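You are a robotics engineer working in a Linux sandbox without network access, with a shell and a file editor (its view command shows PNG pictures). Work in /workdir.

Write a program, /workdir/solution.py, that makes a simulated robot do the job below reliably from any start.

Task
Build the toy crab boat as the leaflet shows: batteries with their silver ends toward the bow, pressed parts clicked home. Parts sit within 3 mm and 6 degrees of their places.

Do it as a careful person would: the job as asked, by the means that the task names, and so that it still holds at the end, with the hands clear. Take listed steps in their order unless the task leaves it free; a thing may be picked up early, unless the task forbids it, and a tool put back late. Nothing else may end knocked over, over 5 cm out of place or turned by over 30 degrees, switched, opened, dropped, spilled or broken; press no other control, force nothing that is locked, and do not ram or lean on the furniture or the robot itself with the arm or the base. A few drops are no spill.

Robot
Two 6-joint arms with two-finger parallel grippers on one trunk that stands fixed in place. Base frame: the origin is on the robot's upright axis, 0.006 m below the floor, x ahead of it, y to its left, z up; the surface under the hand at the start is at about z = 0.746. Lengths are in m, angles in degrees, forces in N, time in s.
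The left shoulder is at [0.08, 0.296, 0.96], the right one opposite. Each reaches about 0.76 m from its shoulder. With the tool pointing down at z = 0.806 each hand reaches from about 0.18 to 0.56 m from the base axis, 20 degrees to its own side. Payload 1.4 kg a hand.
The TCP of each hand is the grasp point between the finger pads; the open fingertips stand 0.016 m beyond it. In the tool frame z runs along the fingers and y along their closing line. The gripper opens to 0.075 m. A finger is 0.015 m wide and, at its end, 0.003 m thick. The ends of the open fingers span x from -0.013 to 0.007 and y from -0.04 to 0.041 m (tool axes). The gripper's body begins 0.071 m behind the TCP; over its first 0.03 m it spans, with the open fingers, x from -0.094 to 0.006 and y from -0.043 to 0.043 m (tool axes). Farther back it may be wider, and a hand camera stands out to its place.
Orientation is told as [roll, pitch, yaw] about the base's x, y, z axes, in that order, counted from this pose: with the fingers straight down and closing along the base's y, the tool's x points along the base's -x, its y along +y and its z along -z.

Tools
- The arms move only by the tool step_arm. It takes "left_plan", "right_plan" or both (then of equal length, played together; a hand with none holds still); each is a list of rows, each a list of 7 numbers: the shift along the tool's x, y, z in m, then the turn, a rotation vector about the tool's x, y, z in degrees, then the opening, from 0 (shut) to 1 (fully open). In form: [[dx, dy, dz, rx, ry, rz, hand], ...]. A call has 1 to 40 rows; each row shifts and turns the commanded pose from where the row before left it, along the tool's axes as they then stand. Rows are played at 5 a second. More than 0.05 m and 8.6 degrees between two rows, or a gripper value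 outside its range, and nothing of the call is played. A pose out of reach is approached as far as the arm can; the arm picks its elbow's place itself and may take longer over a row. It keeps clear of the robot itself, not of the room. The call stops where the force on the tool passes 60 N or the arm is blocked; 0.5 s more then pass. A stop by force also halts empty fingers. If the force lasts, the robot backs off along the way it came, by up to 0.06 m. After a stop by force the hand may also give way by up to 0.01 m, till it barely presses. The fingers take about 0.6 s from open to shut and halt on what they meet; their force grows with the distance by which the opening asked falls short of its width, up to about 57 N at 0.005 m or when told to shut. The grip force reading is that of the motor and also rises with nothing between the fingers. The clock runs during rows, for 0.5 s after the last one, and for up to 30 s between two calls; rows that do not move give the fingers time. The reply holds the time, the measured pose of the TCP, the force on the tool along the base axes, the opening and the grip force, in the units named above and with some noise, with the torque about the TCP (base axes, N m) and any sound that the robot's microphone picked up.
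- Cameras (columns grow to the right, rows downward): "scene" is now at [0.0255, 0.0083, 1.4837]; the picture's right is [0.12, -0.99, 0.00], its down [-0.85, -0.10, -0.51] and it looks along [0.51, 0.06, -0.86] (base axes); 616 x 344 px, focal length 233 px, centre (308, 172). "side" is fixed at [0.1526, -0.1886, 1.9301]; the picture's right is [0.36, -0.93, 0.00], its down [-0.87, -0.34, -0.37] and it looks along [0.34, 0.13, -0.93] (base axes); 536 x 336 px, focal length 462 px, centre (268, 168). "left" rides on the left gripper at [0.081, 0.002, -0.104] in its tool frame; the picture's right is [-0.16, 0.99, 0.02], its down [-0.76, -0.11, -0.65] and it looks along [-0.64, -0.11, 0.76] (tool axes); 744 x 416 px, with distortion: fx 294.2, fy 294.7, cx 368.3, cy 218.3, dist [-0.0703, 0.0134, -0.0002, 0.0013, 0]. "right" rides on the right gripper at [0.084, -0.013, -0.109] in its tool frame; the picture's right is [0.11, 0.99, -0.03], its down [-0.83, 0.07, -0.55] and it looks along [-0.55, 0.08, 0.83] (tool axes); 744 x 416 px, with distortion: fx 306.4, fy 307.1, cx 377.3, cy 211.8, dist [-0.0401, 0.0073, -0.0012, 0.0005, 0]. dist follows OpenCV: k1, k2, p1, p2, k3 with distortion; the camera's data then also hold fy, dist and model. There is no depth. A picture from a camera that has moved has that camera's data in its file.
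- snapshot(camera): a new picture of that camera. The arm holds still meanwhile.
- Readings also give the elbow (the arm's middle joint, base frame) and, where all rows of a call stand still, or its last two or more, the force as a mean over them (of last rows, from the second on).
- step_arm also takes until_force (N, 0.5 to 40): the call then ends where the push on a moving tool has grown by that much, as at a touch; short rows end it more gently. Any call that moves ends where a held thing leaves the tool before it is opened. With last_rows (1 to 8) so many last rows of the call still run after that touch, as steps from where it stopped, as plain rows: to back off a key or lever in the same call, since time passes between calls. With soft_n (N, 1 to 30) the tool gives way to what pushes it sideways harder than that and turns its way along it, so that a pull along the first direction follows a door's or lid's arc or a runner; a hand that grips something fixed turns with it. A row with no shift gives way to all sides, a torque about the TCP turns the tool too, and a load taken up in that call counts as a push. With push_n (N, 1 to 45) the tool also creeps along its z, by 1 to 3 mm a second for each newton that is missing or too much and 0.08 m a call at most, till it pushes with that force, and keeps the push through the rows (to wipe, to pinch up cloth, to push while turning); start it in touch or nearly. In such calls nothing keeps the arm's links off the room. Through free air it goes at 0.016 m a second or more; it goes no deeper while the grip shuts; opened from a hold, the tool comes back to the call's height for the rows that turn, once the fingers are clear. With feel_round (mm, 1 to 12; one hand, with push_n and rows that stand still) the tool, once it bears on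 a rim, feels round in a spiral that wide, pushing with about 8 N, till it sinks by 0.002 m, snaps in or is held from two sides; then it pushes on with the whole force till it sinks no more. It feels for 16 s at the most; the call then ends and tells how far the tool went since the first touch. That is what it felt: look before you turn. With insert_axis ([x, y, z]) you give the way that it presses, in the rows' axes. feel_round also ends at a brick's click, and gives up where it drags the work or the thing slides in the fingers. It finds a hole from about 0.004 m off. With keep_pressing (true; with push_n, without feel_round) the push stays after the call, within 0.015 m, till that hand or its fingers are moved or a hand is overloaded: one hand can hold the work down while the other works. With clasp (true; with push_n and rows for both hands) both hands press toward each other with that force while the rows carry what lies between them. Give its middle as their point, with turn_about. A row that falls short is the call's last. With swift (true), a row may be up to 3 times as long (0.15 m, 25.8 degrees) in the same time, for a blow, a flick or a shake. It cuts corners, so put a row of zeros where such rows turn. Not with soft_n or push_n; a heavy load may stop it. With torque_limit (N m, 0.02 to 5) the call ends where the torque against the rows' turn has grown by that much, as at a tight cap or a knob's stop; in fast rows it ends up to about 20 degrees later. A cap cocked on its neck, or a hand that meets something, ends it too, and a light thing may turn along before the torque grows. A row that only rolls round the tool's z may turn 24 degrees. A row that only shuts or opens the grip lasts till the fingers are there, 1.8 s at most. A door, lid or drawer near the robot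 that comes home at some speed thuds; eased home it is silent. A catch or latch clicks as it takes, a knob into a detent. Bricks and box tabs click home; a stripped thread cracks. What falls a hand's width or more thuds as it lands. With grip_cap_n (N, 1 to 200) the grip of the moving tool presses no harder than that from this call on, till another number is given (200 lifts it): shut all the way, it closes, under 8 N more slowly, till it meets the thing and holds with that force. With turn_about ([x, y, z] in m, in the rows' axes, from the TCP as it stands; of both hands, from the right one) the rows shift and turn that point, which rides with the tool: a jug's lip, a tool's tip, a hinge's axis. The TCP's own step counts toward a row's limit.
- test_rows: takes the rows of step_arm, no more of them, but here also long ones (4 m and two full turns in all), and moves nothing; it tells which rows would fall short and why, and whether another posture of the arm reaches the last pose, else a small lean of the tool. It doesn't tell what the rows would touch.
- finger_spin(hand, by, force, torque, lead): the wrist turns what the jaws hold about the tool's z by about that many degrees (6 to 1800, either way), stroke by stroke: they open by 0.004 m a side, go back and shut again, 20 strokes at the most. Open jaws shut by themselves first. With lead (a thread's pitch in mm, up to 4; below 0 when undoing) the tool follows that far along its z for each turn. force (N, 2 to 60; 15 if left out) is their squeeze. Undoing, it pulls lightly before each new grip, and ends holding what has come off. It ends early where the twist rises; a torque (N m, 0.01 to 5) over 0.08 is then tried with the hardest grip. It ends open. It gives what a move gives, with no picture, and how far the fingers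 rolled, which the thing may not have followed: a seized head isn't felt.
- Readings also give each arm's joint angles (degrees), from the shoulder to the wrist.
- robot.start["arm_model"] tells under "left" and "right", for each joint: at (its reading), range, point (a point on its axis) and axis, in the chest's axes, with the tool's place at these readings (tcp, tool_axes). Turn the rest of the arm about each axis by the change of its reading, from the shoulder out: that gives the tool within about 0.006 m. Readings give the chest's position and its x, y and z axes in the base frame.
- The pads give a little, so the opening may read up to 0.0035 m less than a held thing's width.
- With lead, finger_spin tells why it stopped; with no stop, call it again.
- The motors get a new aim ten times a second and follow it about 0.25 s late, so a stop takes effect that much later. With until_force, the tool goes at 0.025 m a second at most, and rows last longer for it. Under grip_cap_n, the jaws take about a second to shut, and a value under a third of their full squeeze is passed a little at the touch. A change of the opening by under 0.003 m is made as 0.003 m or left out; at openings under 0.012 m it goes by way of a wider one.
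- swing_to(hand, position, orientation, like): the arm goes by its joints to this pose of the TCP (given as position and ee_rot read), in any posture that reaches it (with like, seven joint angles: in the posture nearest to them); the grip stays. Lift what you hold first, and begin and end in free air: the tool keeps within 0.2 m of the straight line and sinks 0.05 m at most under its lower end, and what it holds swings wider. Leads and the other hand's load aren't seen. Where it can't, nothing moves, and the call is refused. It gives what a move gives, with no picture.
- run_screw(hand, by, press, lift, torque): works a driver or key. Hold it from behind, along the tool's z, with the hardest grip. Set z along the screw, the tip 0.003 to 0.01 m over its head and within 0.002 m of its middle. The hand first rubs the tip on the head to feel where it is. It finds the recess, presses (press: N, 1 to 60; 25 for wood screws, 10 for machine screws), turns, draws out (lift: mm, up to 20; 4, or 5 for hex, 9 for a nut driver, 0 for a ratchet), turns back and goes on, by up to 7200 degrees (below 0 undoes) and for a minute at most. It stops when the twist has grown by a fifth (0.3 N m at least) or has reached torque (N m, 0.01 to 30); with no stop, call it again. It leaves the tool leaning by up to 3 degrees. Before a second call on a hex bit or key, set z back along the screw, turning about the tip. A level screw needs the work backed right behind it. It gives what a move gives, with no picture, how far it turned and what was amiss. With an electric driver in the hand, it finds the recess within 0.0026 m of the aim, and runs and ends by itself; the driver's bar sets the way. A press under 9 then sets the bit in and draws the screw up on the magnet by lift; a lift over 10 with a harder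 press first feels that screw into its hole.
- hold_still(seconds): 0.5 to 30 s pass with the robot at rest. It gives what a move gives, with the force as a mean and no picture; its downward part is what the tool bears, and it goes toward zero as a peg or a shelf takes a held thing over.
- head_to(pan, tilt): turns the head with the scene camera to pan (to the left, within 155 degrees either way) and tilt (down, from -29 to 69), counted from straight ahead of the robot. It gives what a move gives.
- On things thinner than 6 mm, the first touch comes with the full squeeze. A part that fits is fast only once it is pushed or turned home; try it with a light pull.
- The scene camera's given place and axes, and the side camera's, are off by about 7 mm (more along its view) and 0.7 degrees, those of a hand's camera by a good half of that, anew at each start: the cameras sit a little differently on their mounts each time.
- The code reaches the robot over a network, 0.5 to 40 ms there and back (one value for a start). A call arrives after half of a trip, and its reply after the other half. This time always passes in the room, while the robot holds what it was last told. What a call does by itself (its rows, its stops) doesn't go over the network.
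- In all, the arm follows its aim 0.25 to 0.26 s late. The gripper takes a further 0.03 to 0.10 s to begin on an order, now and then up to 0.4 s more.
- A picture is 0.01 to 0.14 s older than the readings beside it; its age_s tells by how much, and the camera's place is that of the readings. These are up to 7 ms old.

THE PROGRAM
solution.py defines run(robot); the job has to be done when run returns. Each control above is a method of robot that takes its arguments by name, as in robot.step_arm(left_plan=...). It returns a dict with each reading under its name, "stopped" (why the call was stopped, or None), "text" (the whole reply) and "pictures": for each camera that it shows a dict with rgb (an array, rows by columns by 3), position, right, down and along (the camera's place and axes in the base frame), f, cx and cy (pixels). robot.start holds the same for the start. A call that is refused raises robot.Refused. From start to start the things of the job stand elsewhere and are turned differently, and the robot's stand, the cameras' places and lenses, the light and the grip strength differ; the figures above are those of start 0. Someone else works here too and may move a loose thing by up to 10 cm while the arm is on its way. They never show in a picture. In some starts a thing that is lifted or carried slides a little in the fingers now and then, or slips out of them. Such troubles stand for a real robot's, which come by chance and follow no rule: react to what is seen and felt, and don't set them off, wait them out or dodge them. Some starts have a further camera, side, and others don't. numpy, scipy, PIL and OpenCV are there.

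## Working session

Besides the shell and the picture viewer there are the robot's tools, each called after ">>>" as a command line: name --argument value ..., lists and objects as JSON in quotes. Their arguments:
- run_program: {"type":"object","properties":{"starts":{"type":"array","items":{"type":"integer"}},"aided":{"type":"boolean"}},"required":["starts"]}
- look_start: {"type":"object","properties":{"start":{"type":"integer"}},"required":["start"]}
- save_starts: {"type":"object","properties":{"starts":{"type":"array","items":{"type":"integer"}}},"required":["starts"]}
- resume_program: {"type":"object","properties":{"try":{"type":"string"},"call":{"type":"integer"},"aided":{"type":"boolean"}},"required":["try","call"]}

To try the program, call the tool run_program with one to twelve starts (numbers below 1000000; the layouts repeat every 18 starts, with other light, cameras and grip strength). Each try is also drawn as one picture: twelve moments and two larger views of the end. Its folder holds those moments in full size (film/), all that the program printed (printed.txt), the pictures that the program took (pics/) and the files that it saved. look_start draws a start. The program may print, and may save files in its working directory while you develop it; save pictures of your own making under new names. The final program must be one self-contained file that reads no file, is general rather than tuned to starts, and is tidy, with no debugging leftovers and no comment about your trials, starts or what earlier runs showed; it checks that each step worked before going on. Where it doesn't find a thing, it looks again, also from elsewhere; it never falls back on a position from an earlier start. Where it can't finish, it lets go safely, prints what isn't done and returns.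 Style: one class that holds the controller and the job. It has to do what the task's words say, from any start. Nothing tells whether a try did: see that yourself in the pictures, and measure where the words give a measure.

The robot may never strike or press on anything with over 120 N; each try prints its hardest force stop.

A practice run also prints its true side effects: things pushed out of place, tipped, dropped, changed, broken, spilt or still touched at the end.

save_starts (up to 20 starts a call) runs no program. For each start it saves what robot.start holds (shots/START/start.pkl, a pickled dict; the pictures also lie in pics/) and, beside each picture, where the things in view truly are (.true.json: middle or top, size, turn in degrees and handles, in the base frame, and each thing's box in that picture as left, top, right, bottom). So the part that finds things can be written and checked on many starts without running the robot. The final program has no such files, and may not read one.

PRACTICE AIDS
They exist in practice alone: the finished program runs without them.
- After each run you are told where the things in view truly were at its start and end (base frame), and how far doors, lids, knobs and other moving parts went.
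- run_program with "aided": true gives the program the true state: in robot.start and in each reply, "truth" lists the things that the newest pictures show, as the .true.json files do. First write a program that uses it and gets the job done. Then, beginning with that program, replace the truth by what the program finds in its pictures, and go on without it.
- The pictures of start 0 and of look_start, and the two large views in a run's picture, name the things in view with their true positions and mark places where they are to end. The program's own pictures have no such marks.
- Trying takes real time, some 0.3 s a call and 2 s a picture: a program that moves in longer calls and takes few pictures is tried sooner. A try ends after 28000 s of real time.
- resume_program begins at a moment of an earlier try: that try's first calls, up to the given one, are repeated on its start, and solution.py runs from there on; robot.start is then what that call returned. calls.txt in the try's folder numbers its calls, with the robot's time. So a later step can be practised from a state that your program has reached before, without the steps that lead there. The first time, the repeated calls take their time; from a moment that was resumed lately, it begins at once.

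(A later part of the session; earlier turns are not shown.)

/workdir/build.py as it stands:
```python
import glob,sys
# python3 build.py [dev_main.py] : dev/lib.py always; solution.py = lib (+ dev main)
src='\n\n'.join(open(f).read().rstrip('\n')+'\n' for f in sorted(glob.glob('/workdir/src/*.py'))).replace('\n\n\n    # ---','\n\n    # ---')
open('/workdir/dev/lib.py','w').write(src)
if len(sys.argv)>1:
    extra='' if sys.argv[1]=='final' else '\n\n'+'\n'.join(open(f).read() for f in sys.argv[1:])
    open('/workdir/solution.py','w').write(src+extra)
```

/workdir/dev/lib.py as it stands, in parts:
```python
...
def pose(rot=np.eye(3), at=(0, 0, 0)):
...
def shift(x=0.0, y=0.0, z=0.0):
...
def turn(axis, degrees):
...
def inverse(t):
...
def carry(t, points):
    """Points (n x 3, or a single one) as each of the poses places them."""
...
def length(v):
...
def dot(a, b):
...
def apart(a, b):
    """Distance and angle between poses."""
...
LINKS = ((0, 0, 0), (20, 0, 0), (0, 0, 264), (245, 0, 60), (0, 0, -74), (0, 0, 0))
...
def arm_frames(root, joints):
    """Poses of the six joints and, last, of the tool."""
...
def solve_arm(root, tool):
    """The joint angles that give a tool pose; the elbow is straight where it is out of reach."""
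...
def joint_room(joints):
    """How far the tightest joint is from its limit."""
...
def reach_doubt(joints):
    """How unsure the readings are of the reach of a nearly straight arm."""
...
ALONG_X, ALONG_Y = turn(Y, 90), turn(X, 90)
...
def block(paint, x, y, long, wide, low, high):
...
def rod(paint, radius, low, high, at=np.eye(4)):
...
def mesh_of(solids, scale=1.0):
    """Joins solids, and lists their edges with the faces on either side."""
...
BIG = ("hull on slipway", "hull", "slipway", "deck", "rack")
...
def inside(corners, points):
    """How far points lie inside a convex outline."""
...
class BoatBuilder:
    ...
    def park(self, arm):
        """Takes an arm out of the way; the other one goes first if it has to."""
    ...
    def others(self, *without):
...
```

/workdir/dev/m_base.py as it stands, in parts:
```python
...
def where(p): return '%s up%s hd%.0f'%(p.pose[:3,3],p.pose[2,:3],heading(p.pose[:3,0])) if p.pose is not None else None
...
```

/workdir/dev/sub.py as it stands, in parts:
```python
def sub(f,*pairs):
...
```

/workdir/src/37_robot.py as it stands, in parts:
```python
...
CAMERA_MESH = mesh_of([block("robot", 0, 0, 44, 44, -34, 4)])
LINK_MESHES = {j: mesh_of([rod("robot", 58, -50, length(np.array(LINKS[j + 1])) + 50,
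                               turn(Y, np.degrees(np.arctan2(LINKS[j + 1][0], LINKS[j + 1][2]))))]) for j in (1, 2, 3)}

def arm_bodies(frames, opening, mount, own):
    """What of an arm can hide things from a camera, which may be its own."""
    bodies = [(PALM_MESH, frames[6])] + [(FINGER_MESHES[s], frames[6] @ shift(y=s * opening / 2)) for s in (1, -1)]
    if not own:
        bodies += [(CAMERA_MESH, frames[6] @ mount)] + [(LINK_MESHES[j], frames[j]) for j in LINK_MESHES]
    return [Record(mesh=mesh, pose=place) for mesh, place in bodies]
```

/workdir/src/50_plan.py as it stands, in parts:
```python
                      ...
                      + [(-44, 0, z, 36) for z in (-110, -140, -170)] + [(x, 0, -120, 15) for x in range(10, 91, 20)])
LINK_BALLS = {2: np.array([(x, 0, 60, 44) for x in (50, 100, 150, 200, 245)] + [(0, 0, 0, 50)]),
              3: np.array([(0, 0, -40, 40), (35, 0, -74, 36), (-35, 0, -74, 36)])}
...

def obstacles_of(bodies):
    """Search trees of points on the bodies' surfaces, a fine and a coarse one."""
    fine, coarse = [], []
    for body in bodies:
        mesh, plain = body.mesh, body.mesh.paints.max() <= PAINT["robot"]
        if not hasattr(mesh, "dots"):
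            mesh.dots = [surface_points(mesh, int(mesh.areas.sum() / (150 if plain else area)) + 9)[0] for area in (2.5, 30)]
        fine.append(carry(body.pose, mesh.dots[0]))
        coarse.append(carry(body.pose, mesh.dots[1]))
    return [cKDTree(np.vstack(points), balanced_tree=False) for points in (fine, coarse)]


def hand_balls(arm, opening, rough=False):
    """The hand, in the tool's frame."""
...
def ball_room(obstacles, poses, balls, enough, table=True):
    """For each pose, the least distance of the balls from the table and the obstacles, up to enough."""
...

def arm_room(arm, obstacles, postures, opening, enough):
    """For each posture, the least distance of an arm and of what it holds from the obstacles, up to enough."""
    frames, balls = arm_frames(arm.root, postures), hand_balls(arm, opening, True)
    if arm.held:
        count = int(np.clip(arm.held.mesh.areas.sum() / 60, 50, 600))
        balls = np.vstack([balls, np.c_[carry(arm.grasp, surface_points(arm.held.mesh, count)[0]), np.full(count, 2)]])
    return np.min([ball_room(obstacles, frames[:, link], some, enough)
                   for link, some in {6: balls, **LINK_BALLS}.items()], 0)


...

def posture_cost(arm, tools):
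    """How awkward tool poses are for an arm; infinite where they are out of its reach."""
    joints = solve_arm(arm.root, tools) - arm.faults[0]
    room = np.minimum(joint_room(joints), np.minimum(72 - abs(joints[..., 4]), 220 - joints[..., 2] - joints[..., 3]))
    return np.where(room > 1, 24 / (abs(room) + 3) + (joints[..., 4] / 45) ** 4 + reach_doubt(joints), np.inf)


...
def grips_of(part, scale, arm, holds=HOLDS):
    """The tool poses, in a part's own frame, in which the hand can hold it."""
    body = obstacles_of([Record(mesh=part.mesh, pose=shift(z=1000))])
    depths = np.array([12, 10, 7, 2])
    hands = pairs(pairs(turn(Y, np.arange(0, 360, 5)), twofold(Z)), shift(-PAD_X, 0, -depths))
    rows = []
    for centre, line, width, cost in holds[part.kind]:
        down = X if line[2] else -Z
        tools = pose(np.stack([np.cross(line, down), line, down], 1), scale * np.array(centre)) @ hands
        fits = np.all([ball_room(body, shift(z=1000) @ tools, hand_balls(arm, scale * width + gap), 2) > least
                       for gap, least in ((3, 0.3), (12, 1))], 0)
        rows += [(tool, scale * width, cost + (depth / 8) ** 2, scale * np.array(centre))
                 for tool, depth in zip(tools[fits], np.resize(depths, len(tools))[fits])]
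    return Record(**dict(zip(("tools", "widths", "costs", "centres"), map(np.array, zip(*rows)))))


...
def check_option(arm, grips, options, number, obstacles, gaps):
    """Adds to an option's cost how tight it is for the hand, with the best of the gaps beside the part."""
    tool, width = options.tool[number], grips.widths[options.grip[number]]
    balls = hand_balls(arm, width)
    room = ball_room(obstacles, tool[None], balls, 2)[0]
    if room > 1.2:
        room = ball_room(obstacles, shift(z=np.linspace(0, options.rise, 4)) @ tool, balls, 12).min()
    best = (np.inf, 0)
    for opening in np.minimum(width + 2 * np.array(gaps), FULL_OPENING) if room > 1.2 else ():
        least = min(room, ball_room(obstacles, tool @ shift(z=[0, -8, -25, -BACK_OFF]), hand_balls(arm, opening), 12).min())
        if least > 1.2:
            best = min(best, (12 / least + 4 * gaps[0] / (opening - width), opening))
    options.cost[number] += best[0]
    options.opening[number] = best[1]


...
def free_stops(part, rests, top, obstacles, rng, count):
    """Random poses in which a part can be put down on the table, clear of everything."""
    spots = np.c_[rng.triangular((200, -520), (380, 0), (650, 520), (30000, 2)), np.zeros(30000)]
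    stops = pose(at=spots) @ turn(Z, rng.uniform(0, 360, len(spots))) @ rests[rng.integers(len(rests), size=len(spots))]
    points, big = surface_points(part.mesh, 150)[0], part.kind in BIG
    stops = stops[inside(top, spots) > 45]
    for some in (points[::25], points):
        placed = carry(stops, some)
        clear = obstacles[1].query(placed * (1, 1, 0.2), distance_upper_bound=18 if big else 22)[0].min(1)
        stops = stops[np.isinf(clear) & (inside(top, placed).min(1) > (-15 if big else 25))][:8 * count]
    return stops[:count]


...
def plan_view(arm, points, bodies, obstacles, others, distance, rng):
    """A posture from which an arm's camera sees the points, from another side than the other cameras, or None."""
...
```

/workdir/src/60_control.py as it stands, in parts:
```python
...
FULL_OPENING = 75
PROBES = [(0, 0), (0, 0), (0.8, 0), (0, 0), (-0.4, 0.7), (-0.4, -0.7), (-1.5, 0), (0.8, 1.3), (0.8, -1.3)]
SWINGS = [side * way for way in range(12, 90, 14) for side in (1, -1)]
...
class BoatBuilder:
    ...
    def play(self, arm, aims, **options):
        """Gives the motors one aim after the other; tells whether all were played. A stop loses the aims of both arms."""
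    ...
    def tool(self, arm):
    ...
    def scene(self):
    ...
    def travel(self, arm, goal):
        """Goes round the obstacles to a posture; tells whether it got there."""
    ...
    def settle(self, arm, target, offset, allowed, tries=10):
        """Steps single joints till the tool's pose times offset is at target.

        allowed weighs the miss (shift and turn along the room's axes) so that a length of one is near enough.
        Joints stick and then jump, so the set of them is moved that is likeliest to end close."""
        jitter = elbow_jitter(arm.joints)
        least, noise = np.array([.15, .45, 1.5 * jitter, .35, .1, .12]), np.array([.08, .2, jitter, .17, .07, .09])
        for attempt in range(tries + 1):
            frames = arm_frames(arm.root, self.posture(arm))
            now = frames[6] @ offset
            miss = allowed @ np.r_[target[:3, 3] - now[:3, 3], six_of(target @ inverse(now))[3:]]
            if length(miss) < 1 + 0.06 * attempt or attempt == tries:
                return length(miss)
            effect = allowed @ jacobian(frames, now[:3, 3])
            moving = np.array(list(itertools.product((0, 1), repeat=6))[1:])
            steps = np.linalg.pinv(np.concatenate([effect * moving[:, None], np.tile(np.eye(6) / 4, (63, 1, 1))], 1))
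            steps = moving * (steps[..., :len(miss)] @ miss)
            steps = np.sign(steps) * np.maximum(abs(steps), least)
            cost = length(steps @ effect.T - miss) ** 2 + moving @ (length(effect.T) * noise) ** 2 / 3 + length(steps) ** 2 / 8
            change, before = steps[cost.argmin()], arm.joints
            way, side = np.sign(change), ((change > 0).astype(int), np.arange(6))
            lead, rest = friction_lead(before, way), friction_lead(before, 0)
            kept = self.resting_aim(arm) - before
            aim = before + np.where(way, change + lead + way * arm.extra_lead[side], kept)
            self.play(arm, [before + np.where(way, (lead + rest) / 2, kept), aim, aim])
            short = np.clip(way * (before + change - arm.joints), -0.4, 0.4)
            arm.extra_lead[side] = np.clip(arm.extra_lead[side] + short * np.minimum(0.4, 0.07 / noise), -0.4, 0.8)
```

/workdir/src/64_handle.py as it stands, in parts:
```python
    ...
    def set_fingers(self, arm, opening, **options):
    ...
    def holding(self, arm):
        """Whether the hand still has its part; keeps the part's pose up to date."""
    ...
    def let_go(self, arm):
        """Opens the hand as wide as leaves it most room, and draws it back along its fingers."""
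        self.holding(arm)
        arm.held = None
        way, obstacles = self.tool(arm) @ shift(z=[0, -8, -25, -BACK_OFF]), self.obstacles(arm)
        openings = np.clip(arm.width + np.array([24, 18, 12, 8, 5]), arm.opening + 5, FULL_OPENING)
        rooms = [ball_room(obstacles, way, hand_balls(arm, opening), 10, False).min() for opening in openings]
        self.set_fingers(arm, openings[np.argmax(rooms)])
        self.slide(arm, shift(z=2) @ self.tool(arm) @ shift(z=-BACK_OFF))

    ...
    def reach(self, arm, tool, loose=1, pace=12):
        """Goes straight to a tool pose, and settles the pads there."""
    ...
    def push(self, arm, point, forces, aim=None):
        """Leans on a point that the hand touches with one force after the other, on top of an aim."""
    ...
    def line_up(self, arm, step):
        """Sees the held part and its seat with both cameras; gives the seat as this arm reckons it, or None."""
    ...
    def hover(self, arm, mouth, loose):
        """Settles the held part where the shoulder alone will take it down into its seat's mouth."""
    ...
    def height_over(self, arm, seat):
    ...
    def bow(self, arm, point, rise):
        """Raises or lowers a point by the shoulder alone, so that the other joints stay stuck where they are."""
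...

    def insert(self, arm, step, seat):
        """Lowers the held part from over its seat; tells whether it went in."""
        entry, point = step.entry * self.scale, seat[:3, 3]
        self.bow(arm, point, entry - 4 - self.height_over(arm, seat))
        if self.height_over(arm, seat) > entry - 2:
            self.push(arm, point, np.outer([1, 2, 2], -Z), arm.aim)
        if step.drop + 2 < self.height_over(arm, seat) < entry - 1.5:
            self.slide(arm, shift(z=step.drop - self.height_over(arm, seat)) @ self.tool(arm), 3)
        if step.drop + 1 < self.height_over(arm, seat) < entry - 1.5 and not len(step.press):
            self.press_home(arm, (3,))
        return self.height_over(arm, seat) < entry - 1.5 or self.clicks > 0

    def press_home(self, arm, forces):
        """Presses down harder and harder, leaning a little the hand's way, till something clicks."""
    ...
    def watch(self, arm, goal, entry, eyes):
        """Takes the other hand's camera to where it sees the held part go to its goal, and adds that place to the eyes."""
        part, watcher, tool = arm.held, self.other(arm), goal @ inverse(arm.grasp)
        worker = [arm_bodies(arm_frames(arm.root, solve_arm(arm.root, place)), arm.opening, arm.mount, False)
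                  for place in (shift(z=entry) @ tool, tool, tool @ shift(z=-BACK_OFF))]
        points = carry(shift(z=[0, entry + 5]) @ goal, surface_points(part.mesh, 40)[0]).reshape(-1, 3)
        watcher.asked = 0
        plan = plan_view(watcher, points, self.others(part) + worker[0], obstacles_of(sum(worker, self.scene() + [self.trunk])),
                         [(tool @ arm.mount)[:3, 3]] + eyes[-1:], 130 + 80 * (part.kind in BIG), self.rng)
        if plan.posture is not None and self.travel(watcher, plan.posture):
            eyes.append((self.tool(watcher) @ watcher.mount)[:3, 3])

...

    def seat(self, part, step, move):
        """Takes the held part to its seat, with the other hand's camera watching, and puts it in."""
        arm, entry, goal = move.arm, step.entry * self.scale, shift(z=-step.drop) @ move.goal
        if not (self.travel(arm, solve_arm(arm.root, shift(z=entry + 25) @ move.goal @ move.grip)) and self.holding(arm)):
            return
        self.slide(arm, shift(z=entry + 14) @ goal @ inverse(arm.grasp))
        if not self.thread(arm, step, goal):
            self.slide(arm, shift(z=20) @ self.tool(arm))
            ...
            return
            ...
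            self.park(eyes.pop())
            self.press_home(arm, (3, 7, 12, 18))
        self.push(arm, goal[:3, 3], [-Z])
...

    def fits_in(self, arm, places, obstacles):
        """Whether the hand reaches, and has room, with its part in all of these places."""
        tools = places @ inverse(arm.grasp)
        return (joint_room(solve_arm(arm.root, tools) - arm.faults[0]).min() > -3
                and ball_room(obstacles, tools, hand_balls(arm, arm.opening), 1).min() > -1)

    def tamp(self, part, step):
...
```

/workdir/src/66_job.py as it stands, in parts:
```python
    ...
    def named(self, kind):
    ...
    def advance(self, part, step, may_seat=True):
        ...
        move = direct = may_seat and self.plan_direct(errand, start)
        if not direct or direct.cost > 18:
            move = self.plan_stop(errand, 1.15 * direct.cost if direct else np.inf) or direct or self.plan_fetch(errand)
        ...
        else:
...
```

```bash
cd /workdir; cat dev/m_base.py dev/m_q.py; cat dev/sub.py; sed -n 1,135p src/35_shapes.py
```

```text
import pickle,time,os,glob,sys,functools,copy
np.set_printoptions(precision=1,suppress=True,linewidth=200);cv2.setNumThreads(1)
START=int(os.getcwd().split('start')[-1].split('_')[0]);T0=time.time();OUT=open('log.txt','w');DEV=Record(n=0,b=None,k=0,depth=0,pics=0,steps=17,truth={})
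def P(*x): print('%4d %4.0f %4.0f'%(DEV.n,DEV.b.reply['t'] if DEV.b else 0,time.time()-T0)+' '*DEV.depth,*x,file=OUT,flush=True)
class Spy:
    def __init__(s,r): s.r=r;s.start=r.start;s.Refused=r.Refused
    def __getattr__(s,k):
        def f(**kw):
            try: r=getattr(s.r,k)(**kw)
            except s.r.Refused as e: DEV.n+=1;P('REFUSED',k,e);raise
            DEV.n+=1
            if k=='snapshot':
                DEV.pics+=1;DEV.truth=r.get('truth') or []
            else:
                for l in r['text'].split('\n'):
                    if l and not l.startswith(('t:','left_','right_','chest','head pan','stops so far')) and 'joints allow' not in l: P('!',l[:200])
            return r
        return f
def crop(v,at,size,n,lines):
    a=np.array(at)-v.pose[:3,3];d=length(a);a=a/d;r=unit(np.cross(a,Z));W=pose(np.stack([r,np.cross(a,r),a],1),v.pose[:3,3]);f=n*d/size
    y,x=np.mgrid[:n,:n];uv=to_pixels(v,carry(inverse(v.pose)@W,np.stack([(x-n/2)/f,(y-n/2)/f,1+0*x],-1))).astype(np.float32)
    im=(255*(cv2.remap(v.rgb,uv,None,cv2.INTER_CUBIC)/255)**.8).astype(np.uint8)
    for l in lines:
        if l.view is v:
            p=carry(inverse(W)@l.body.pose,l.edges.points)
            for q,w in zip(p[:,:2]/p[:,2:]*f+n/2,l.fit):
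                if abs(q).max()<3000: cv2.circle(im,(int(q[0]*16),int(q[1]*16)),10,(255,0,255) if w<.25 else (0,255,255) if l.body is lines[0].body else (0,255,0),-1,cv2.LINE_AA,4)
    return im
def where(p): return '%s up%s hd%.0f'%(p.pose[:3,3],p.pose[2,:3],heading(p.pose[:3,0])) if p.pose is not None else None
def mv(p,m): return '%s c%.0f w%.0f%s op%s tilt %.0f>%.0f to%s'%(m.arm.hand,m.cost,m.width,' S'*(m.centre is None),round(m.opening),angle((p.pose@m.grip)[:3,2],-Z),angle((m.goal@m.grip)[:3,2],-Z),m.goal[:3,3])
def hook(name,before=None,after=None):
    if not hasattr(BoatBuilder,name): return
    f=getattr(BoatBuilder,name)
    def g(s,*a,**k):
        c=before and before(s,*a,**k);DEV.depth+=1;r=f(s,*a,**k);DEV.depth-=1
        if after: after(s,r,c,*a,**k)
        return r
    setattr(BoatBuilder,name,g)
def save(s,*a):
    d={k:v for k,v in vars(s).items() if k not in('robot','reply','views','review')};keep=[(a,a.odds) for a in s.arms.values()]
    for a,_ in keep: a.odds=None
    pickle.dump(d,open('ck%d.pkl'%DEV.n,'wb'))
    for a,o in keep: a.odds=o
def slim(v): return Record(**{k:x for k,x in vars(v).items() if k not in('odds','code','grain','arms')})
def refit0(s,part,views,spread,base=None,held=False,**k):
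    DEV.k+=1
    os.path.exists('fit%d.pkl'%DEV.n) or pickle.dump(Record(scale=s.scale,things=[(t.kind,t.pose,t is part,t is base,t.fitted) for t in s.scene() if t.kind!='leaflet'],views=[slim(v) for v in views],spread=spread,held=held),open('fit%d.pkl'%DEV.n,'wb'));return part.pose,[v.pose for v in views],base and base.pose
def refit1(s,r,c,part,views,spread,base=None,held=False,**k):
    m=carry(part.pose,part.mesh.middle*(1,1,.3));P('refit',(100*np.array(r.scores)).astype(int),r.counts.astype(int),'mv',m-carry(c[0],part.mesh.middle*(1,1,.3)),'%.1f'%apart(c[0],part.pose)[1],'c',*[carry(v.pose@inverse(p),m)-m for v,p in zip(views+[base],c[1]+[c[2]])] if base else '')
    os.path.exists('fit%d.jpg'%DEV.n) or cv2.imwrite('fit%d.jpg'%DEV.n,np.hstack([crop(v,m,min(2*part.mesh.radius+40,110 if part.kind!='deck' else 400),330,r.lines) for v in views])[...,::-1])
hook('refit',refit0,refit1)
PL=open('plays.txt','w')
hook('play',lambda s,a,*x,**k:(a.joints,a.aim,sys._getframe(2).f_code.co_name),lambda s,r,c,a,*x,**k:print(DEV.n,c[2],a.hand,*np.r_[c[0],c[1],a.joints,a.aim,a.force,a.opening].round(3),file=PL,flush=True))
hook('fit_part',lambda s,p,st:(save(s),P('=====',st.kind)),lambda s,r,c,p,st:P('=====',st.kind,bool(r)))
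hook('gather',lambda s:(save(s),P('===== gather')),lambda s,r,c:P('===== gather',True))
hook('pick',lambda s,p,m:(save(s),P('pick',p.kind,where(p),mv(p,m))),lambda s,r,c,p,m:P('picked',r,'op %.1f'%m.arm.opening,m.arm.squeeze))
hook('rake',lambda s,p,m:(save(s),P('RAKE',p.kind,m.arm.hand,'c%.0f'%m.cost,m.stroke[:2].round(),where(p))))
hook('tamp',lambda s,p,st:(save(s),P('tamp')))
hook('swivel',lambda s,p,st:(save(s),P('swivel')),lambda s,r,*a:r or P('noswivel'))
hook('see_boat',lambda s,v,p:s.named('hull').pose,lambda s,r,c,v,p:(apart(c,s.named('hull').pose)[0]>3 or apart(c,s.named('hull').pose)[0]==0) and P('boat',(inverse(c)@s.named('hull').pose)[:3,3]))
hook('watch',lambda s,a,g,e,eyes:len(eyes),lambda s,r,c,a,g,e,eyes:len(eyes)>c or P('NOWATCH'))
hook('approach',None,lambda s,r,c,p,m,side:r is None and P('noappr'))
hook('fits_in',None,lambda s,r,c,*a:r or P('NOFIT'))
hook('see_grasp',lambda s,a,*x:(a.grasp,DEV.k),lambda s,r,c,a,*x:(not r or DEV.k-c[1]>9 or apart(c[0],a.grasp)[0]>4) and P('slid',r,DEV.k-c[1],np.array(apart(c[0],a.grasp))))
hook('holding',lambda s,a:a.held,lambda s,r,c,a:c and not r and P('LOST'))
hook('settle',lambda s,*a,**k:DEV.n,lambda s,r,c,*a,**k:(r>1.4 or DEV.n-c>5) and P('settle',DEV.n-c,'%.1f'%r))
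hook('travel',None,lambda s,r,c,a,g:r or P('NO WAY',a.hand,s.posture(a),g))
hook('locate',None,lambda s,r,c,p:P('locate',r,where(p)))
hook('search',None,lambda s,r,c,p,v,m,re:P('search',re,len(v),r and '%.2f'%r.score))
def mis(s,p,st): return six_of(inverse(s.seat_of(p,st))@p.pose)*[1,1,1,57,57,57]
hook('check_seat',None,lambda s,r,c,p,st,v:P('misfit',mis(s,p,st),'' if p.sure else 'unsure'))
def off(s,a): return six_of(inverse(DEV.seat)@s.tool(a)@a.grasp)*[1,1,1,57,57,57]
hook('insert',lambda s,a,st,seat:setattr(DEV,'seat',seat),lambda s,r,c,a,st,seat:P('inserted',r,off(s,a),'entry %.1f'%(st.entry*s.scale)))
DEV.z=[]
hook('push',None,lambda s,r,c,a,pt,f,*x:DEV.z.append(round(-f[-1][2])))
hook('press_home',lambda s,*a:DEV.z.clear(),lambda s,r,c,a,*x:P('pressed',s.clicks>0,np.array(DEV.z[-2:-1]),'op %.1f'%a.opening))
class U(pickle.Unpickler):
    def find_class(s,m,n): return Record if n=='BoatBuilder' else super().find_class(m,n)
def quick(b):
    R=U(open(glob.glob(f'/workdir/runs/01[234]_start{START}')[0]+'/b.pkl','rb')).load();b.scale,b.top,b.trunk=R.scale,R.top,R.trunk
    b.things=[t if t.kind=='leaflet' else Record(**{**vars(new_thing(t.kind,b.scale,t.pose)),'sure':t.sure}) for t in R.things]
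    for h,a in b.arms.items():
        r=R.arms[h];a.root,a.faults,a.mount,a.white=r.root,r.faults,r.mount,r.white;b.swing(a,mirrored(h,PARKED));a.asked=0;a.odds=paint_odds(a.white)
def begin(robot,resume=None):
    if robot.start['t']>0: robot.start['pictures']=pickle.load(open('/workdir/shots/0/start.pkl','rb'))['pictures']
    b=DEV.b=BoatBuilder(Spy(robot))
    if robot.start['t']>0:
        d,DEV.n,DEV.steps=[l for l in open('/workdir/dev/resume') if '_start%d '%START in l][-1].split();DEV.n=int(DEV.n);vars(b).update(pickle.load(open(f'/workdir/runs/{d}/ck{DEV.n}.pkl','rb')))
        for a in b.arms.values(): a.odds=paint_odds(a.white)
    elif START<18: quick(b)
    else: P('explored',b.explore(),'%.3f'%b.scale,[t.kind for t in b.things if t.kind!='leaflet' and not t.sure])
    return b
def run(robot):
    b=begin(robot);done=sum(bool(t.fitted) for t in b.things if t.kind not in('hull','leaflet'))
    if done+int(DEV.steps)<17: b.review=lambda:[]
    left=b.assemble(STEPS[done:done+int(DEV.steps)]);P('LEFT',len(left))
    for a in b.arms.values(): b.park(a)
def sub(f,*pairs):
    f='/workdir/'+f;s=open(f).read()
    for a,b in zip(pairs[::2],pairs[1::2]):
        if isinstance(a,tuple):
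            i=s.index(a[0]);j=s.index(a[1],i+1) if a[1] else len(s);s=s[:i]+b+s[j:]
        else:
            assert a in s,(f,a);s=s.replace(a,b)
    open(f,'w').write(s)
# ---------------------------------------------------------------- the kit, at its nominal size

# Every shape has x toward the bow and z up, as it sits in the finished boat.
STATIONS = np.array([-180, -140, -100, -60, -20, 20, 50, 80, 110, 135, 155, 170, 180])
BEAM = np.array([46.0, 53.0, 55.5, 57.7, 57.6, 57.2, 54.8, 50.9, 43.2, 34.0, 23.3, 12.3, 2.3])


def waterline(z, breadth=1, inset=0, stern=-180, stem=180):
    x = stern + (STATIONS + 180) * (stem - stern) / 360
    port = np.stack(np.broadcast_arrays(x, np.maximum(BEAM * breadth - inset, 0.3), z), 1)
    return np.vstack([port * (1, -1, 1), port[::-1]])


def hull_shape():
    floor, rim, stern, inside, wall = 25.5, 69.4, -180.1, -175.8, 3.9
    shell = [waterline(20, 0.632, 0, stern, 138), waterline(35.6, 0.885, 0, stern, 156.0),
             waterline(rim, 1.004, 0, stern, 179.6), waterline(rim, 1, wall, inside, 177.3),
             waterline(40, 9 / 10, wall, inside, 158), waterline(floor, 2 / 3, wall, inside, 140)]
    wide, slot, tall, bed, thick, kerb, high = 10.2, 7.4, 36.6, 29.1, 2.8, 2.6, 30.4
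    saddle = [(0, floor), (wide, floor), (wide, tall), (slot, tall), (slot, bed), (0, bed)]
    post, pin, span, plate, contact, tab = 5.4, 2.7, 17.0, 26.8, 9.2, 40.6
    cells = (-66.2, -6.1)
    return [loft(shell, ["oxide", "blue", "wood", "wood", "wood"]),
            fence("black", -122.2, 36.5, 30.4, kerb, floor, high), fence("wood", 58.0, 60.2, 30.2, kerb, floor, high),
            *[slab("black", saddle, -thick, thick, shift(x + end) @ turn(Z, a) @ ALONG_Y, (9, floor + 1))
              for x in cells for end in (-span, span) for a in (90, -90)],
            *[block("steel", x + end, 0, 3 / 2, contact, floor, tab) for x in cells for end in (-plate, plate)],
            *[solid for x in (-165.4, 145.1) for solid in (rod("wood", post, floor, rim, shift(x)),
                                                           peg("wood", x, 0, pin, rim, 77, 1))],
            peg("brass", -190.5, 0, 2.8, 40, 59.2, 1), block("brass", -188, 0, 16, 13.6, 35.7, 40.4)]


def slipway_shape():
    return [block("slipway", -17.7, 0, 344.9, 129.4, 0, 8.2), block("slipway", -177.8, 0, 12.1, 66.3, 8, 22.0),
            *[block("steel", -10.0, y, 23.7, 26.3, 0, 3.8) for y in (-78.6, 77.6)]]


def deck_shape():
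    top, wall = 4.2, 2.8
    rail = np.interp(STATIONS, (-180, -20, 50, 110, 155, 180), (11.3, 11.3, 12.3, 16.0, 19.5, 21.9))
    tray = [waterline(0), waterline(top), waterline(rail), waterline(rail, 1, wall, wall - 180, 176),
            waterline(top, 1, wall, wall - 180, 176), waterline(top, 1, wall + 1, wall - 179, 173)]
    long, wide, frame, high = 35.3, 45.2, 2.2, 9.6
    foot, head, tall, notch, out, thick = 10.7, 7.8, 24.0, 17.1, 21.0, 2.3
    cheek = [(0, top), (foot, top), (head, tall), (4.1, tall), (2.7, notch), (0, notch)]
    return [loft(tray, ["brown", "white", "brown", "white", "wood"]),
            *[fence("black", x, long, wide, frame, top, high) for x in (-136.3, -96.2)],
            fence("white", -54.1, 32.3, 38.4, 3.2, top, 11.0),
            *[slab("black", cheek, -thick, thick, shift(-13.1, y) @ turn(Z, a) @ ALONG_Y, (6, top + 4))
              for y in (-out, out) for a in (0, 180)],
            block("wood", 46.1, 0, 49.4, 43.2, top, 17.3), peg("brown", 94.1, 0, 2.9, top, 16.2, 1),
            rod("brown", 6.4, top, 19.3, shift(124.2)),
            *[rod("brown", 3.2, 1, top + 1 / 20, shift(x)) for x in (-165.3, 145.1)]]


def rack_shape():
    top, out = 6.2, 25.1
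    post = shift(78.7, -24.6)
    return [block("wood", 0, 0, 200, 90, 0, top), rod("wood", 2.4, top, 15.7, shift(75.2, 25.1)),
            rod("wood", 5.4, top, 32.6, post), rod("wood", 3.3, top, 50, post),
            *[solid for x in (-82.3, -48.3) for y in (-out, out) for solid in (
                block("wood", x, y, 6, 15, top, 9), *[block("wood", x, y + d, 6, 3, top, 17.9) for d in (-9, 9)])],
            *[block("wood", x, 0, 3.8, 36.1, top, 9.2) for x in (-2.4, 20.4)]]


def ballast_shape():
    return [block("lead", 0, 0, 53.6, 23.6, 0, 15.3)]


def motor_shape():
    wide, tall, radius, axle = 23.7, 17.4, 3.1, shift(z=9) @ ALONG_X
    return [cushion("steel", -3.5, 20.4, wide, tall, radius), cushion("red", 11.3, 9.4, wide, tall, radius),
            rod("steel", 1, -22, -14, axle), rod("brass", 2.8, -25.9, -20.2, axle)]


def battery_shape():
    radius, end = 6.8, 24.2
    return [lathe(["cell", "steel"], [(radius, -end), (radius, 9.3), (radius, end)], ALONG_X)]


def rudder_shape():
    radius, bore, foot, thick, aft, crown, fore = 6.7, 3.0, 18.3, 1.8, -35.8, 40.1, -9.0
    blade = [(-30.8, 0), (fore, 0), (fore, 20), (-6, 20), (-6, crown), (-16.0, crown), (aft, 22.0), (aft, 4.1)]
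    return [lathe("oxide", [(radius, foot), (radius, 42), (bore, 42), (bore, foot)], hollow=True),
            slab("oxide", blade, -thick, thick, ALONG_Y)]


def creel_shape():
    base, half, spring, top, end, hoop, band = 4, 15.0, 10.5, 26.7, 19.2, 6.0, 1.2
    arch = [(half * np.cos(a), spring + (top - spring) * np.sin(a)) for a in np.linspace(0, np.pi, 11)]
    ribs = np.array([hoop - band, hoop + band, end - 2 * band, end - 1 / 10, end])
    rings = [[(x, z, y) for x, z in [(half, base), *arch, (-half, base)]] for y in np.r_[-ribs[::-1], ribs]]
    return [block("brown", 0, 0, 28.9, 38.9, 0, base), loft(rings, ["net", "black"] * 4 + ["net"], ALONG_Y)]


def drum_shape():
    flange, inner, outer = 10.7, 14.5, 17.8
    return [rod("rope", 8.7, -inner, inner, ALONG_Y), rod("brass", 2.4, -26, 26, ALONG_Y),
            rod("brass", flange, inner, outer, ALONG_Y), rod("brass", flange, -outer, -inner, ALONG_Y)]


def hatch_shape():
    under, top = 5.7, 8.3
    return [block("green", 0, 0, 25, 31, 0, under), block("green", 0, 0, 34.1, 40.0, under, top),
            rod("brass", 5.8, top, 18.9)]


def mast_shape():
    foot = 7.9
    return [lathe("spar", [(foot, 0), (foot, 14.9), (3.7, 18), (2.7, 125)]),
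            rod("spar", 1.8, -26, 26, shift(z=97.4) @ ALONG_Y),
            lathe("white", [(2, 124), (4.2, 127), (4.1, 130), (2, 133)], facets=12)]


def ring_shape():
    a = np.arange(12) * np.pi / 6
    radius, half = 12.5, 5.1
    return [lathe([(["orange"] * 3 + ["white"] * 3) * 4],
                  np.c_[radius + 5.0 * np.cos(a), half + half * np.sin(a)], hollow=True)]


def wheelhouse_shape():
    long, wide, sill, lintel = 56.2, 50.2, 24.6, 35.3
    walls = {side: turn(Z, 90 * side) @ shift(wide / 2) for side in (1, -1)}
    return [fence(["white", "white", "shade", "white"], 0, long, wide, 3.3, 0, 41.8),
            *[pane("glass", y, 10.7, sill, lintel, shift(long / 2)) for y in (-14.5, 0, 14.5)],
            *[pane("glass", -13.5 * side, 18.3, sill, lintel, wall) for side, wall in walls.items()],
            *[pane("brown", 13.0 * side, 15.5, 3.5, 34.5, wall) for side, wall in walls.items()]]


def roof_shape():
    under, top = 6.5, 10.2
    return [block("red", 0, 0, 49, 43, 0, under), block("red", 0, 0, 65.5, 55.5, under, top),
            rod("wood", 5.7, top, 22.2, shift(-16.1)),
            *[peg("brass", 20.1, y, 2.1, top, 18.5, 1 / 2) for y in (-18.0, 18.0)]]
```

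```bash
cd /workdir; rm -rf /tmp/src_bak3; cp -r src /tmp/src_bak3; cat > /tmp/e1.py <<'EOF'
import sys;sys.path.insert(0,'/workdir/dev')
from sub import sub
sub('src/37_robot.py',('LINK_MESHES = {','\n\n\ndef arm_bodies'),
'''LINK_MESHES = {1: mesh_of([rod("robot", 58, -50, 314)]), 2: mesh_of([rod("robot", 58, -50, 302, turn(Y, 76.2))]),
               3: mesh_of([rod("robot", 58, -124, 50), rod("robot", 44, 0, 112, shift(z=-64) @ ALONG_X)])}''')
sub('src/50_plan.py',('LINK_BALLS = {','\n\n\ndef obstacles_of'),
'''LINK_BALLS = {2: np.array([(x, 0, 60, 44) for x in (50, 100, 150, 200)] + [(0, 0, 0, 50), (240, 0, 60, 50)]),
              3: np.array([(0, 0, -40, 40), (35, 0, -74, 36), (70, 0, -64, 42), (-25, 0, -74, 32)])}
TRUNK_MESH = mesh_of([block("robot", -40, 0, 320, 800, 700, 900), block("robot", -17, 0, 364, 860, 700, 870),
                      block("robot", -30, 0, 160, 160, 900, 1550),
                      *[rod("robot", 60, 900, 1020, shift(65, y)) for y in (-300, 300)]])''',
('def posture_cost','    return np.where(room > 1'),
'''def camera_room(root, tools, joints):
    """How far the hand's camera is from its own upper arm, and from the column under that."""
    eye = carry(inverse(root) @ tools, (92, 0, -128))
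    upper = turn(Z, joints[..., 0]) @ shift(*LINKS[1]) @ turn(Y, joints[..., 1])
    away, along = eye - upper[..., :3, 3], upper[..., :3, 2]
    return np.minimum(length(away - np.clip(dot(away, along), 0, 264)[..., None] * along),
                      length(np.maximum(eye, (-np.inf, -np.inf, 0)))) - 70


def posture_cost(arm, tools):
    """How awkward tool poses are for an arm; infinite where they are out of its reach."""
    joints = solve_arm(arm.root, tools) - arm.faults[0]
    room = np.min([joint_room(joints), 72 - abs(joints[..., 4]), 220 - joints[..., 2] - joints[..., 3],
                   camera_room(arm.root, tools, joints)], 0)
''',
'''                       for gap, least in ((3, 0.3), (12, 1))], 0)
''','''                       for gap, least in ((3, 0.3), (12, 1))], 0)
        for gap in (12, 24):
            balls = hand_balls(arm, scale * width + gap)
            fits[fits] = ball_room(body, shift(z=1000) @ tools[fits], balls[balls[:, 2] < -15], 6) > 5
''',
'''        room = ball_room(obstacles, shift(z=np.linspace(0, options.rise, 4)) @ tool, balls, 12).min()
''','''        lifted = shift(z=np.linspace(0, options.rise, 4)) @ tool
        room = min(ball_room(obstacles, lifted, balls, 12).min(), link_room(arm, obstacles, lifted[::3], 12).min())
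''',
'def arm_room(','''def link_room(arm, obstacles, tools, enough):
    """For each tool pose, the least distance of the forearm and the wrist from the obstacles, up to enough."""
    frames = arm_frames(arm.root, solve_arm(arm.root, tools))
    return np.min([ball_room(obstacles, frames[:, link], balls, enough) for link, balls in LINK_BALLS.items()], 0)


def arm_room(''',
'stops = stops[inside(top, spots) > 45]','''may_roll = part.axis is not None or part.kind == "mast"
    stops = stops[inside(top, spots) > 45 + 1.4 * part.mesh.radius * may_roll]''')
sub('src/60_control.py',('PROBES = ','\nSWINGS'),
'''PROBES = [[0 * X, *far * turn(Z, first + np.array([0, 180, 90, 270]))[:, :3, 0]]
          for far, first in ((1, 0), (1.3, 45), (1.9, 0), (2.2, 45))]
TWISTS = (1.5, 3, 4.5, -1.5, -3, -4.5, -6, 1.5, 3, 4.5, 6, 0)''',
'''            self.play(arm, [before + np.where(way, (lead + rest) / 2, kept), aim, aim])
''','''            if not self.play(arm, [before + np.where(way, (lead + rest) / 2, kept), aim, aim]):
                return np.inf
''')
sub('src/64_handle.py',
'''        self.set_fingers(arm, openings[np.argmax(rooms)])
''','''        self.set_fingers(arm, openings[-1])
        self.set_fingers(arm, openings[np.argmax(rooms)])
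''',
'"""Opens the hand as wide as leaves it most room,','"""Opens the hand a little, then as wide as leaves it most room,',
'''    def insert(self, arm, step, seat):
        """Lowers the held part from over its seat; tells whether it went in."""
        entry, point = step.entry * self.scale, seat[:3, 3]
''','''    def twist_in(self, arm, seat):
        """Lowers the deck and twists it to and fro till it has sunk over both its pegs; tells whether it has."""
        self.bow(arm, seat[:3, 3], -self.height_over(arm, seat))
        aim, wrist, last = arm.aim, np.eye(6)[5], 0
        for twist in (0, *TWISTS):
            if self.height_over(arm, seat) > 3:
                self.push(arm, seat[:3, 3], -2 * Z, aim + np.outer([*np.linspace(last, twist, 4), twist], wrist))
                last = twist
        self.play(arm, [np.where(wrist, arm.joints, aim)])
        return self.height_over(arm, seat) < 3

    def insert(self, arm, step, seat):
        """Lowers the held part from over its seat; tells whether it went in."""
        if step.kind == "deck":
            return self.twist_in(arm, seat) or self.clicks > 0
        entry, point = step.entry * self.scale, seat[:3, 3]
''',
('''        plan = plan_view(watcher,''','''    def seat(self'''),
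'''        obstacles = obstacles_of(sum(worker, self.scene() + [self.trunk]))
        for _ in range(3):
            plan = plan_view(watcher, points, self.others(part) + worker[0], obstacles,
                             [(tool @ arm.mount)[:3, 3]] + eyes[-1:], 130 + 80 * (part.kind in BIG), self.rng)
            if plan.posture is not None and self.travel(watcher, plan.posture):
                eyes.append((self.tool(watcher) @ watcher.mount)[:3, 3])
                return
            self.park(watcher)

    def thread(self, arm, step, goal):
        """Lines the held part up and lowers it, again and again a little aside, till it goes in; tells whether it did."""
        entry, obstacles, eyes, miss = step.entry * self.scale, obstacles_of(self.others(arm.held)), [], 0
        for attempt, asides in enumerate(PROBES):
            if (attempt % 2 == 0 or np.isinf(miss)) and self.holding(arm):
                self.watch(arm, goal, entry, eyes)
            for loose in (2, 1, 1, 1)[attempt > 0:]:
                seat, was = self.line_up(arm, step), self.tool(arm)
                if seat is None or not self.fits_in(arm, shift(z=step.drop + np.array([2, entry])) @ seat, obstacles):
                    return False
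                mouth = shift(z=entry - 0.5) @ seat
                miss = self.hover(arm, mouth, loose)
                if np.isinf(miss) or loose == 1 and miss < 2 and apart(was, self.tool(arm))[0] * reach_doubt(arm.joints) < 4:
                    break
            for aside in asides @ self.named("hull").pose[:3, :3].T:
                miss = self.hover(arm, pose(at=aside) @ mouth, 1) if aside.any() else miss
                if np.isinf(miss) or not self.holding(arm):
                    break
                if self.insert(arm, step, seat):
                    return self.holding(arm)
                self.bow(arm, seat[:3, 3], 5)
        return False

''',
'.min() > -3\n','.min() > -1\n')
sub('src/66_job.py','direct.cost > 18:','direct.cost > (30 if part.kind == "mast" else 18):')
EOF
python3 /tmp/e1.py && python3 build.py && cat dev/dry.py && sed -n 135,212p src/35_shapes.py
```

```text
# kinematic dry run of the job logic
from ck import *
import lib
B=BoatBuilder;out=[]
B.posture=lambda s,a:np.array(a.joints,float)
def glide(s,a,postures,pace=40,**k):
    a.joints=a.aim=np.array(postures[-1]);a.opening=a.opening if a.held else a.asked;return True
B.glide=glide
def settle(s,a,t,o,*x): a.joints=a.aim=solve_arm(a.root,t@inverse(o));return 0
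B.settle=settle;B.swing=B.see_boat=lambda *a:None;B.push=lambda *a:True;B.bow=lambda *a:None;B.look=lambda s,a:Record(pose=s.tool(a)@a.mount);B.sight=lambda s,a,p:(p.pose,1);B.see_grasp=lambda s,a,*x:s.holding(a)
def fingers(s,a,o,**k): a.asked=o;a.opening=s.w if k else o
B.set_fingers=fingers
def insert(s,a,st,seat): settle(s,a,shift(z=st.drop)@seat,a.grasp);s.clicks+=1;return True
B.insert=insert
def check(s,p,st,v): p.pose=s.seat_of(p,st);p.sure=True
B.check_seat=check
def locate(s,p):
    v=s.look_at(carry(p.pose,surface_points(p.mesh,24)[0]),p,2,120+p.mesh.radius);len(v)<2 and out.append('V%d'%len(v));p.sure=True;return True
B.locate=locate
def wrap(n,f):
    g=getattr(B,n)
    def h(s,*a,**k): f(s,None,*a);r=g(s,*a,**k);f(s,[r],*a);return r
    setattr(B,n,h)
def pk(s,r,p,m):
    s.w=m.width
    if not r: out.append('%s%s%.0f%s'%('' if p.kind==s.cur else p.kind[:4]+'.',m.arm.hand[0],m.cost,'S'*(m.centre is None)))
wrap('pick',pk);wrap('rake',lambda s,r,p,m:r or out.append('RAKE(%s %s c%.0f t%.0f %s)'%(p.kind[:4],m.arm.hand[0],m.cost,angle((p.pose@m.grip)[:3,2],-Z),m.stroke[:2].round())))
wrap('travel',lambda s,r,a,g:r and not r[0] and (out.append('NOWAY(%s%s)'%(a.hand[0],'h'*bool(a.held))),pickle.dump((s,a,g),open('/tmp/noway%s_%d.pkl'%(n,len(out)),'wb'))))
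wrap('fits_in',lambda s,r,*a:r and not r[0] and out.append('NOFIT'))
wrap('watch',lambda s,r,a,*x:r and not x[-1] and out.append('NOWATCH'))
for n in sys.argv[1:]:
    b=fake(n);out.clear();t0=time.time()
    for st in STEPS:
        b.cur=st.kind
        if st.kind=='deck': out.append('|G:');b.gather()
        p=next(t for t in b.things if t.kind==st.kind and not t.fitted);k=len(out);out.append('|'+st.kind[:4]+':');t=time.time()
        if not b.fit_part(p,st):
            out.append('FAILED');p.pose=b.goal_of(st);p.fitted=True
            for a in b.arms.values(): a.held=None
        if len(out)==k+2 and int(out[-1][1:])<20: del out[k:]
    for st in STEPS:
        if st.kind in FLATS:
            for yaw in (10,-35):
                p=b.named(st.kind);p.fitted=False;p.pose=b.goal_of(st)@turn(Z,yaw);b.w=4;b.swivel(p,st) or out.append('NOSWIVEL%s%d'%(st.kind,yaw));p.fitted=True
    print(n,' '.join(out).replace(': ',':'),'t%.0f'%(time.time()-t0),flush=True)
            *[peg("brass", 20.1, y, 2.1, top, 18.5, 1 / 2) for y in (-18.0, 18.0)]]


def light_shape(paint):
    radius, glass, base = 6.6, 6.3, 3.9
    return [rod("black", radius, 0, base), lathe(paint, [(glass, base), (glass, 13.6), (2.8, 16.5)])]


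def stack_shape():
    radius, bore, top = 10.7, 6.2, 35.0
    return [lathe(["yellow", "black", "black", "black", "yellow"],
                  [(radius, 0), (radius, 26.3), (radius, top), (bore, top), (bore, 0)], hollow=True)]


def twofold(axis, x=0, z=0):
    return shift(x, 0, z) @ turn(axis, [0, 180]) @ shift(-x, 0, -z)


def design(solids, twins=AS_IT_IS, axis=None, usual=1, mimics=AS_IT_IS):
    """A kind of thing: its shape, the turns that leave it looking the same, the axis of a round one,
    in how many ways it usually lies, and the turns that leave it with much the same outline."""
    return Record(solids=solids, twins=twins, axis=axis, usual=usual, mimics=mimics[1:])


DESIGNS = {
    "hull on slipway": design(hull_shape() + slipway_shape()),
    "hull": design(hull_shape()),
    "slipway": design(slipway_shape()),
    "deck": design(deck_shape()),
    "rack": design(rack_shape()),
    "roof": design(roof_shape(), mimics=twofold(Z)),
    "wheelhouse": design(wheelhouse_shape(), mimics=pairs(twofold(X, z=20.9), turn(Z, [0, 90, 180, 270]))),
    "creel": design(creel_shape(), twofold(Z)),
    "hatch": design(hatch_shape(), twofold(Z), mimics=turn(Z, [0, 90])),
    "ballast": design(ballast_shape(), pairs(twofold(X, z=7.8), twofold(Z))),
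    "battery": design(battery_shape(), axis=X, mimics=twofold(Z)),
    "ring": design(ring_shape(), twofold(X, z=5), Z),
    "rudder": design(rudder_shape(), usual=3),
    "stack": design(stack_shape(), axis=Z, mimics=twofold(X, z=17.5)),
    "drum": design(drum_shape(), twofold(Z), Y),
    "motor": design(motor_shape(), twofold(X, z=9), mimics=twofold(Z, 1.1)),
    "mast": design(mast_shape(), twofold(Z), usual=2),
    "red light": design(light_shape("red lamp"), axis=Z, usual=2),
    "green light": design(light_shape("green lamp"), axis=Z, usual=2),
}


def new_thing(kind, scale, place=None):
    made = DESIGNS[kind]
    twins, mimics = (pose(turns[:, :3, :3], scale * turns[:, :3, 3]) for turns in (made.twins, made.mimics))
    thing = Record(kind=kind, mesh=mesh_of(made.solids, scale), twins=twins, mimics=mimics, axis=made.axis, pose=place,
                   sure=place is not None, fitted=kind == "hull", clicked=False, grips=None)
    thing.rests = resting_poses(thing)
    return thing


def lookalikes(thing, step):
    """All turns that leave a thing looking the same, for a round one in steps of so many degrees."""
    return thing.twins if thing.axis is None else pairs(thing.twins, turn(thing.axis, np.arange(0, 360, step)))


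def resting_poses(thing):
    """The ways in which a thing can lie on a level top, with its middle over the origin; the upright way first."""
    corners = thing.mesh.corners
    a, b, c = corners[thing.mesh.faces.T]
    volumes = dot(a, np.cross(b, c))
    centre = volumes @ (a + b + c) / 4 / volumes.sum()
    planes = ConvexHull(corners - centre).equations
    feet = -planes[:, :3] * planes[:, 3:]
    steady = -planes[(feet @ planes[:, :3].T + planes[:, 3]).max(1) < 1e-6, :3]
    ups, turns = [Z], lookalikes(thing, 10)[:, :3, :3]
    for way in (Y, -Y, X, -X, -Z):
        up = steady[(steady @ way).argmax()]
        if angle(up, way) < 25 and angle((turns @ up)[:, None], np.array(ups)).min() > 35:
            ups.append(up)
    rests = np.array([pose(Rotation.align_vectors([Z], [up])[0].as_matrix()) for up in ups])
    middles = carry(rests, thing.mesh.middle)
    return shift(-middles[:, 0], -middles[:, 1], -carry(rests, corners)[..., 2].min(1)) @ rests
```

```bash
cd /workdir; cat > /tmp/e2.py <<'EOF'
import sys;sys.path.insert(0,'/workdir/dev')
from sub import sub
sub('src/64_handle.py','self.press_home(arm, (3, 7, 12, 18))','self.press_home(arm, (3, 7, 12, 18) + (26, 34, 42) * (part.kind in BIG))')
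EOF
python3 /tmp/e2.py && python3 build.py && cd dev && (timeout 560 python3 dry.py 0 1 2 3 4 5 6 7 8 > /tmp/d1.txt 2>&1 & timeout 560 python3 dry.py 9 10 11 12 13 14 15 16 17 > /tmp/d2.txt 2>&1; wait; cat /tmp/d1.txt /tmp/d2.txt | cut -c1-420 | tail -30)
```

```text
0 |ball:l21 |batt:l12 r16 |G:gree.r29 whee.r12S |deck:r8 r11 |cree:l22 l10 |mast:l23 |whee:r7 r12 |roof:r18 r14 |red :r24 |gree:l24 t90
1 |batt:l8S r14 |G:|ring:l20 r13 |mast:l20 |roof:l9 r11 |red :l14 l24 |gree:r29 t161
2 |batt:l12 l14 |G:drum.l14 |cree:r8 l10 |mast:l9 r12 |whee:r16 l12 |roof:l9 l12 |red :r16 l23 |gree:r21 l23 t98
3 |ball:l9 r13 r12 |batt:l23 |batt:l20 |G:drum.l28 mast.r5S whee.r20 |red :r15 r23 |gree:r5S r22 NOSWIVELrudder-35 t126
9 |ball:l12 r12 |moto:mast.l5S RAKE(moto l c-17 t59 [-69.  12.]) l6S l14 |batt:l20 l16 |rudd:l14 l16 l18 l15 l29 l8 |G:|drum:l9S r13 |red :r14 l23 |gree:r24 t190
10 |ball:l12 r13 |moto:l20 |batt:l16S l16 |batt:l16 r17 |rudd:l8 l13 |G:|cree:l8 r11 |cree:l8 r12 |mast:l22 |red :r14 l23 |gree:l26 NOSWIVELrudder-35 t107
11 |batt:r24S r13 |rudd:l8 r9 |G:|cree:l9 r9 |cree:r17 r10 |drum:RAKE(drum l c-19 t62 [-45.  54.]) l11S r10 |whee:l7 r9 |red :r28 |gree:r26 t81
12 |ball:l10 r11 |moto:r11 r13 |batt:r24 r13 |batt:l27 r13 |G:|cree:l10 r10 |cree:l12 r10 |drum:l12 r10 |mast:l9 r11 |red :r30 |gree:r24 NOWATCH t140
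```

```bash
cd /workdir; sed -i 's/^    return b$/    b.trunk.mesh=TRUNK_MESH;return b/' dev/m_base.py; printf '034_start18 1812 17\n034_start34 2121 17\n' > dev/resume; ls runs/034_start18/ck1812.pkl runs/034_start34/ck2121.pkl; python3 build.py dev/m_base.py dev/m_q.py; python3 -m py_compile solution.py; cat dev/sm dev/lg dev/l1
```

```text
runs/034_start18/ck1812.pkl
runs/034_start34/ck2121.pkl
#!/usr/bin/env python3
# sm RUN... : one line per step
import sys,re,glob
for run in sys.argv[1:]:
  for d in sorted(glob.glob('/workdir/runs/'+(run if '_' in run else run+'_*'))):
    print('##',d[14:]);cur=''
    for l in open(d+'/log.txt'):
        if not re.match(r' *\d+ +\d+ +\d+ ',l): continue
        n,t,rt,r=l.split(None,3);r=re.sub(r' +',' ',r.strip()).replace('[ ','[').replace('. ',' ').replace(' ]',']');w=r.split()
        if w[0]=='=====':
            if w[-1] in('True','False'): print(cur,'' if w[-1]=='True' else 'FAILED');cur=''
            else: cur and print(cur);cur=f'{n} '+' '.join(w[1:])+':'
        elif w[0]=='pick': m=re.search(r'(left|right) (c\d+ w\d+)',r);cur+=f' <{n}{m[1][0].upper()} {m[2]}>'
        elif w[0]=='picked': cur+=' nopick' if w[1]=='False' else ''
        elif w[0]=='inserted': cur+=' in' if w[1]=='True' else ' x'
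        elif w[0]=='pressed': cur+=' P'+w[1][0]+r[r.index('['):r.index(']')+1]
        elif w[0]=='misfit': cur+=' m'+r[7:]
        elif w[0]=='locate': cur+=' loc'+w[1][0]
        elif w[0]=='search': cur+=' s'+w[1]
        elif w[:3]==['slid','True','2'] and float(w[3][1:])<4: pass
        elif w[0]=='!': cur+=' !'+re.sub(r'stopped in row \d+ |heard: ','',r[2:])[:38]
        elif w[0] not in('refit','settle'): cur+=f' {n}:'+r[:60]
    print(cur,'end',n,t,rt)
#!/bin/bash
# lg RUN [from] [to]
awk -v a=${2:-0} -v b=${3:-99999} '$1+0>=a && $1+0<=b {$2="";$3="";print}' $(ls -d /workdir/runs/*$1 | tail -1)/log.txt | sed -E 's/ +/ /g; s/\[ /[/g; s/\. /  /g; s/ +/ /g; s/ ?\.?\]/]/g' | cut -c1-200
#!/bin/bash
/workdir/dev/lg $@ | grep -v "slid True 2 " | awk '!(/refit/ && prev==$1){print} {prev=$1}' | cut -c1-130
```

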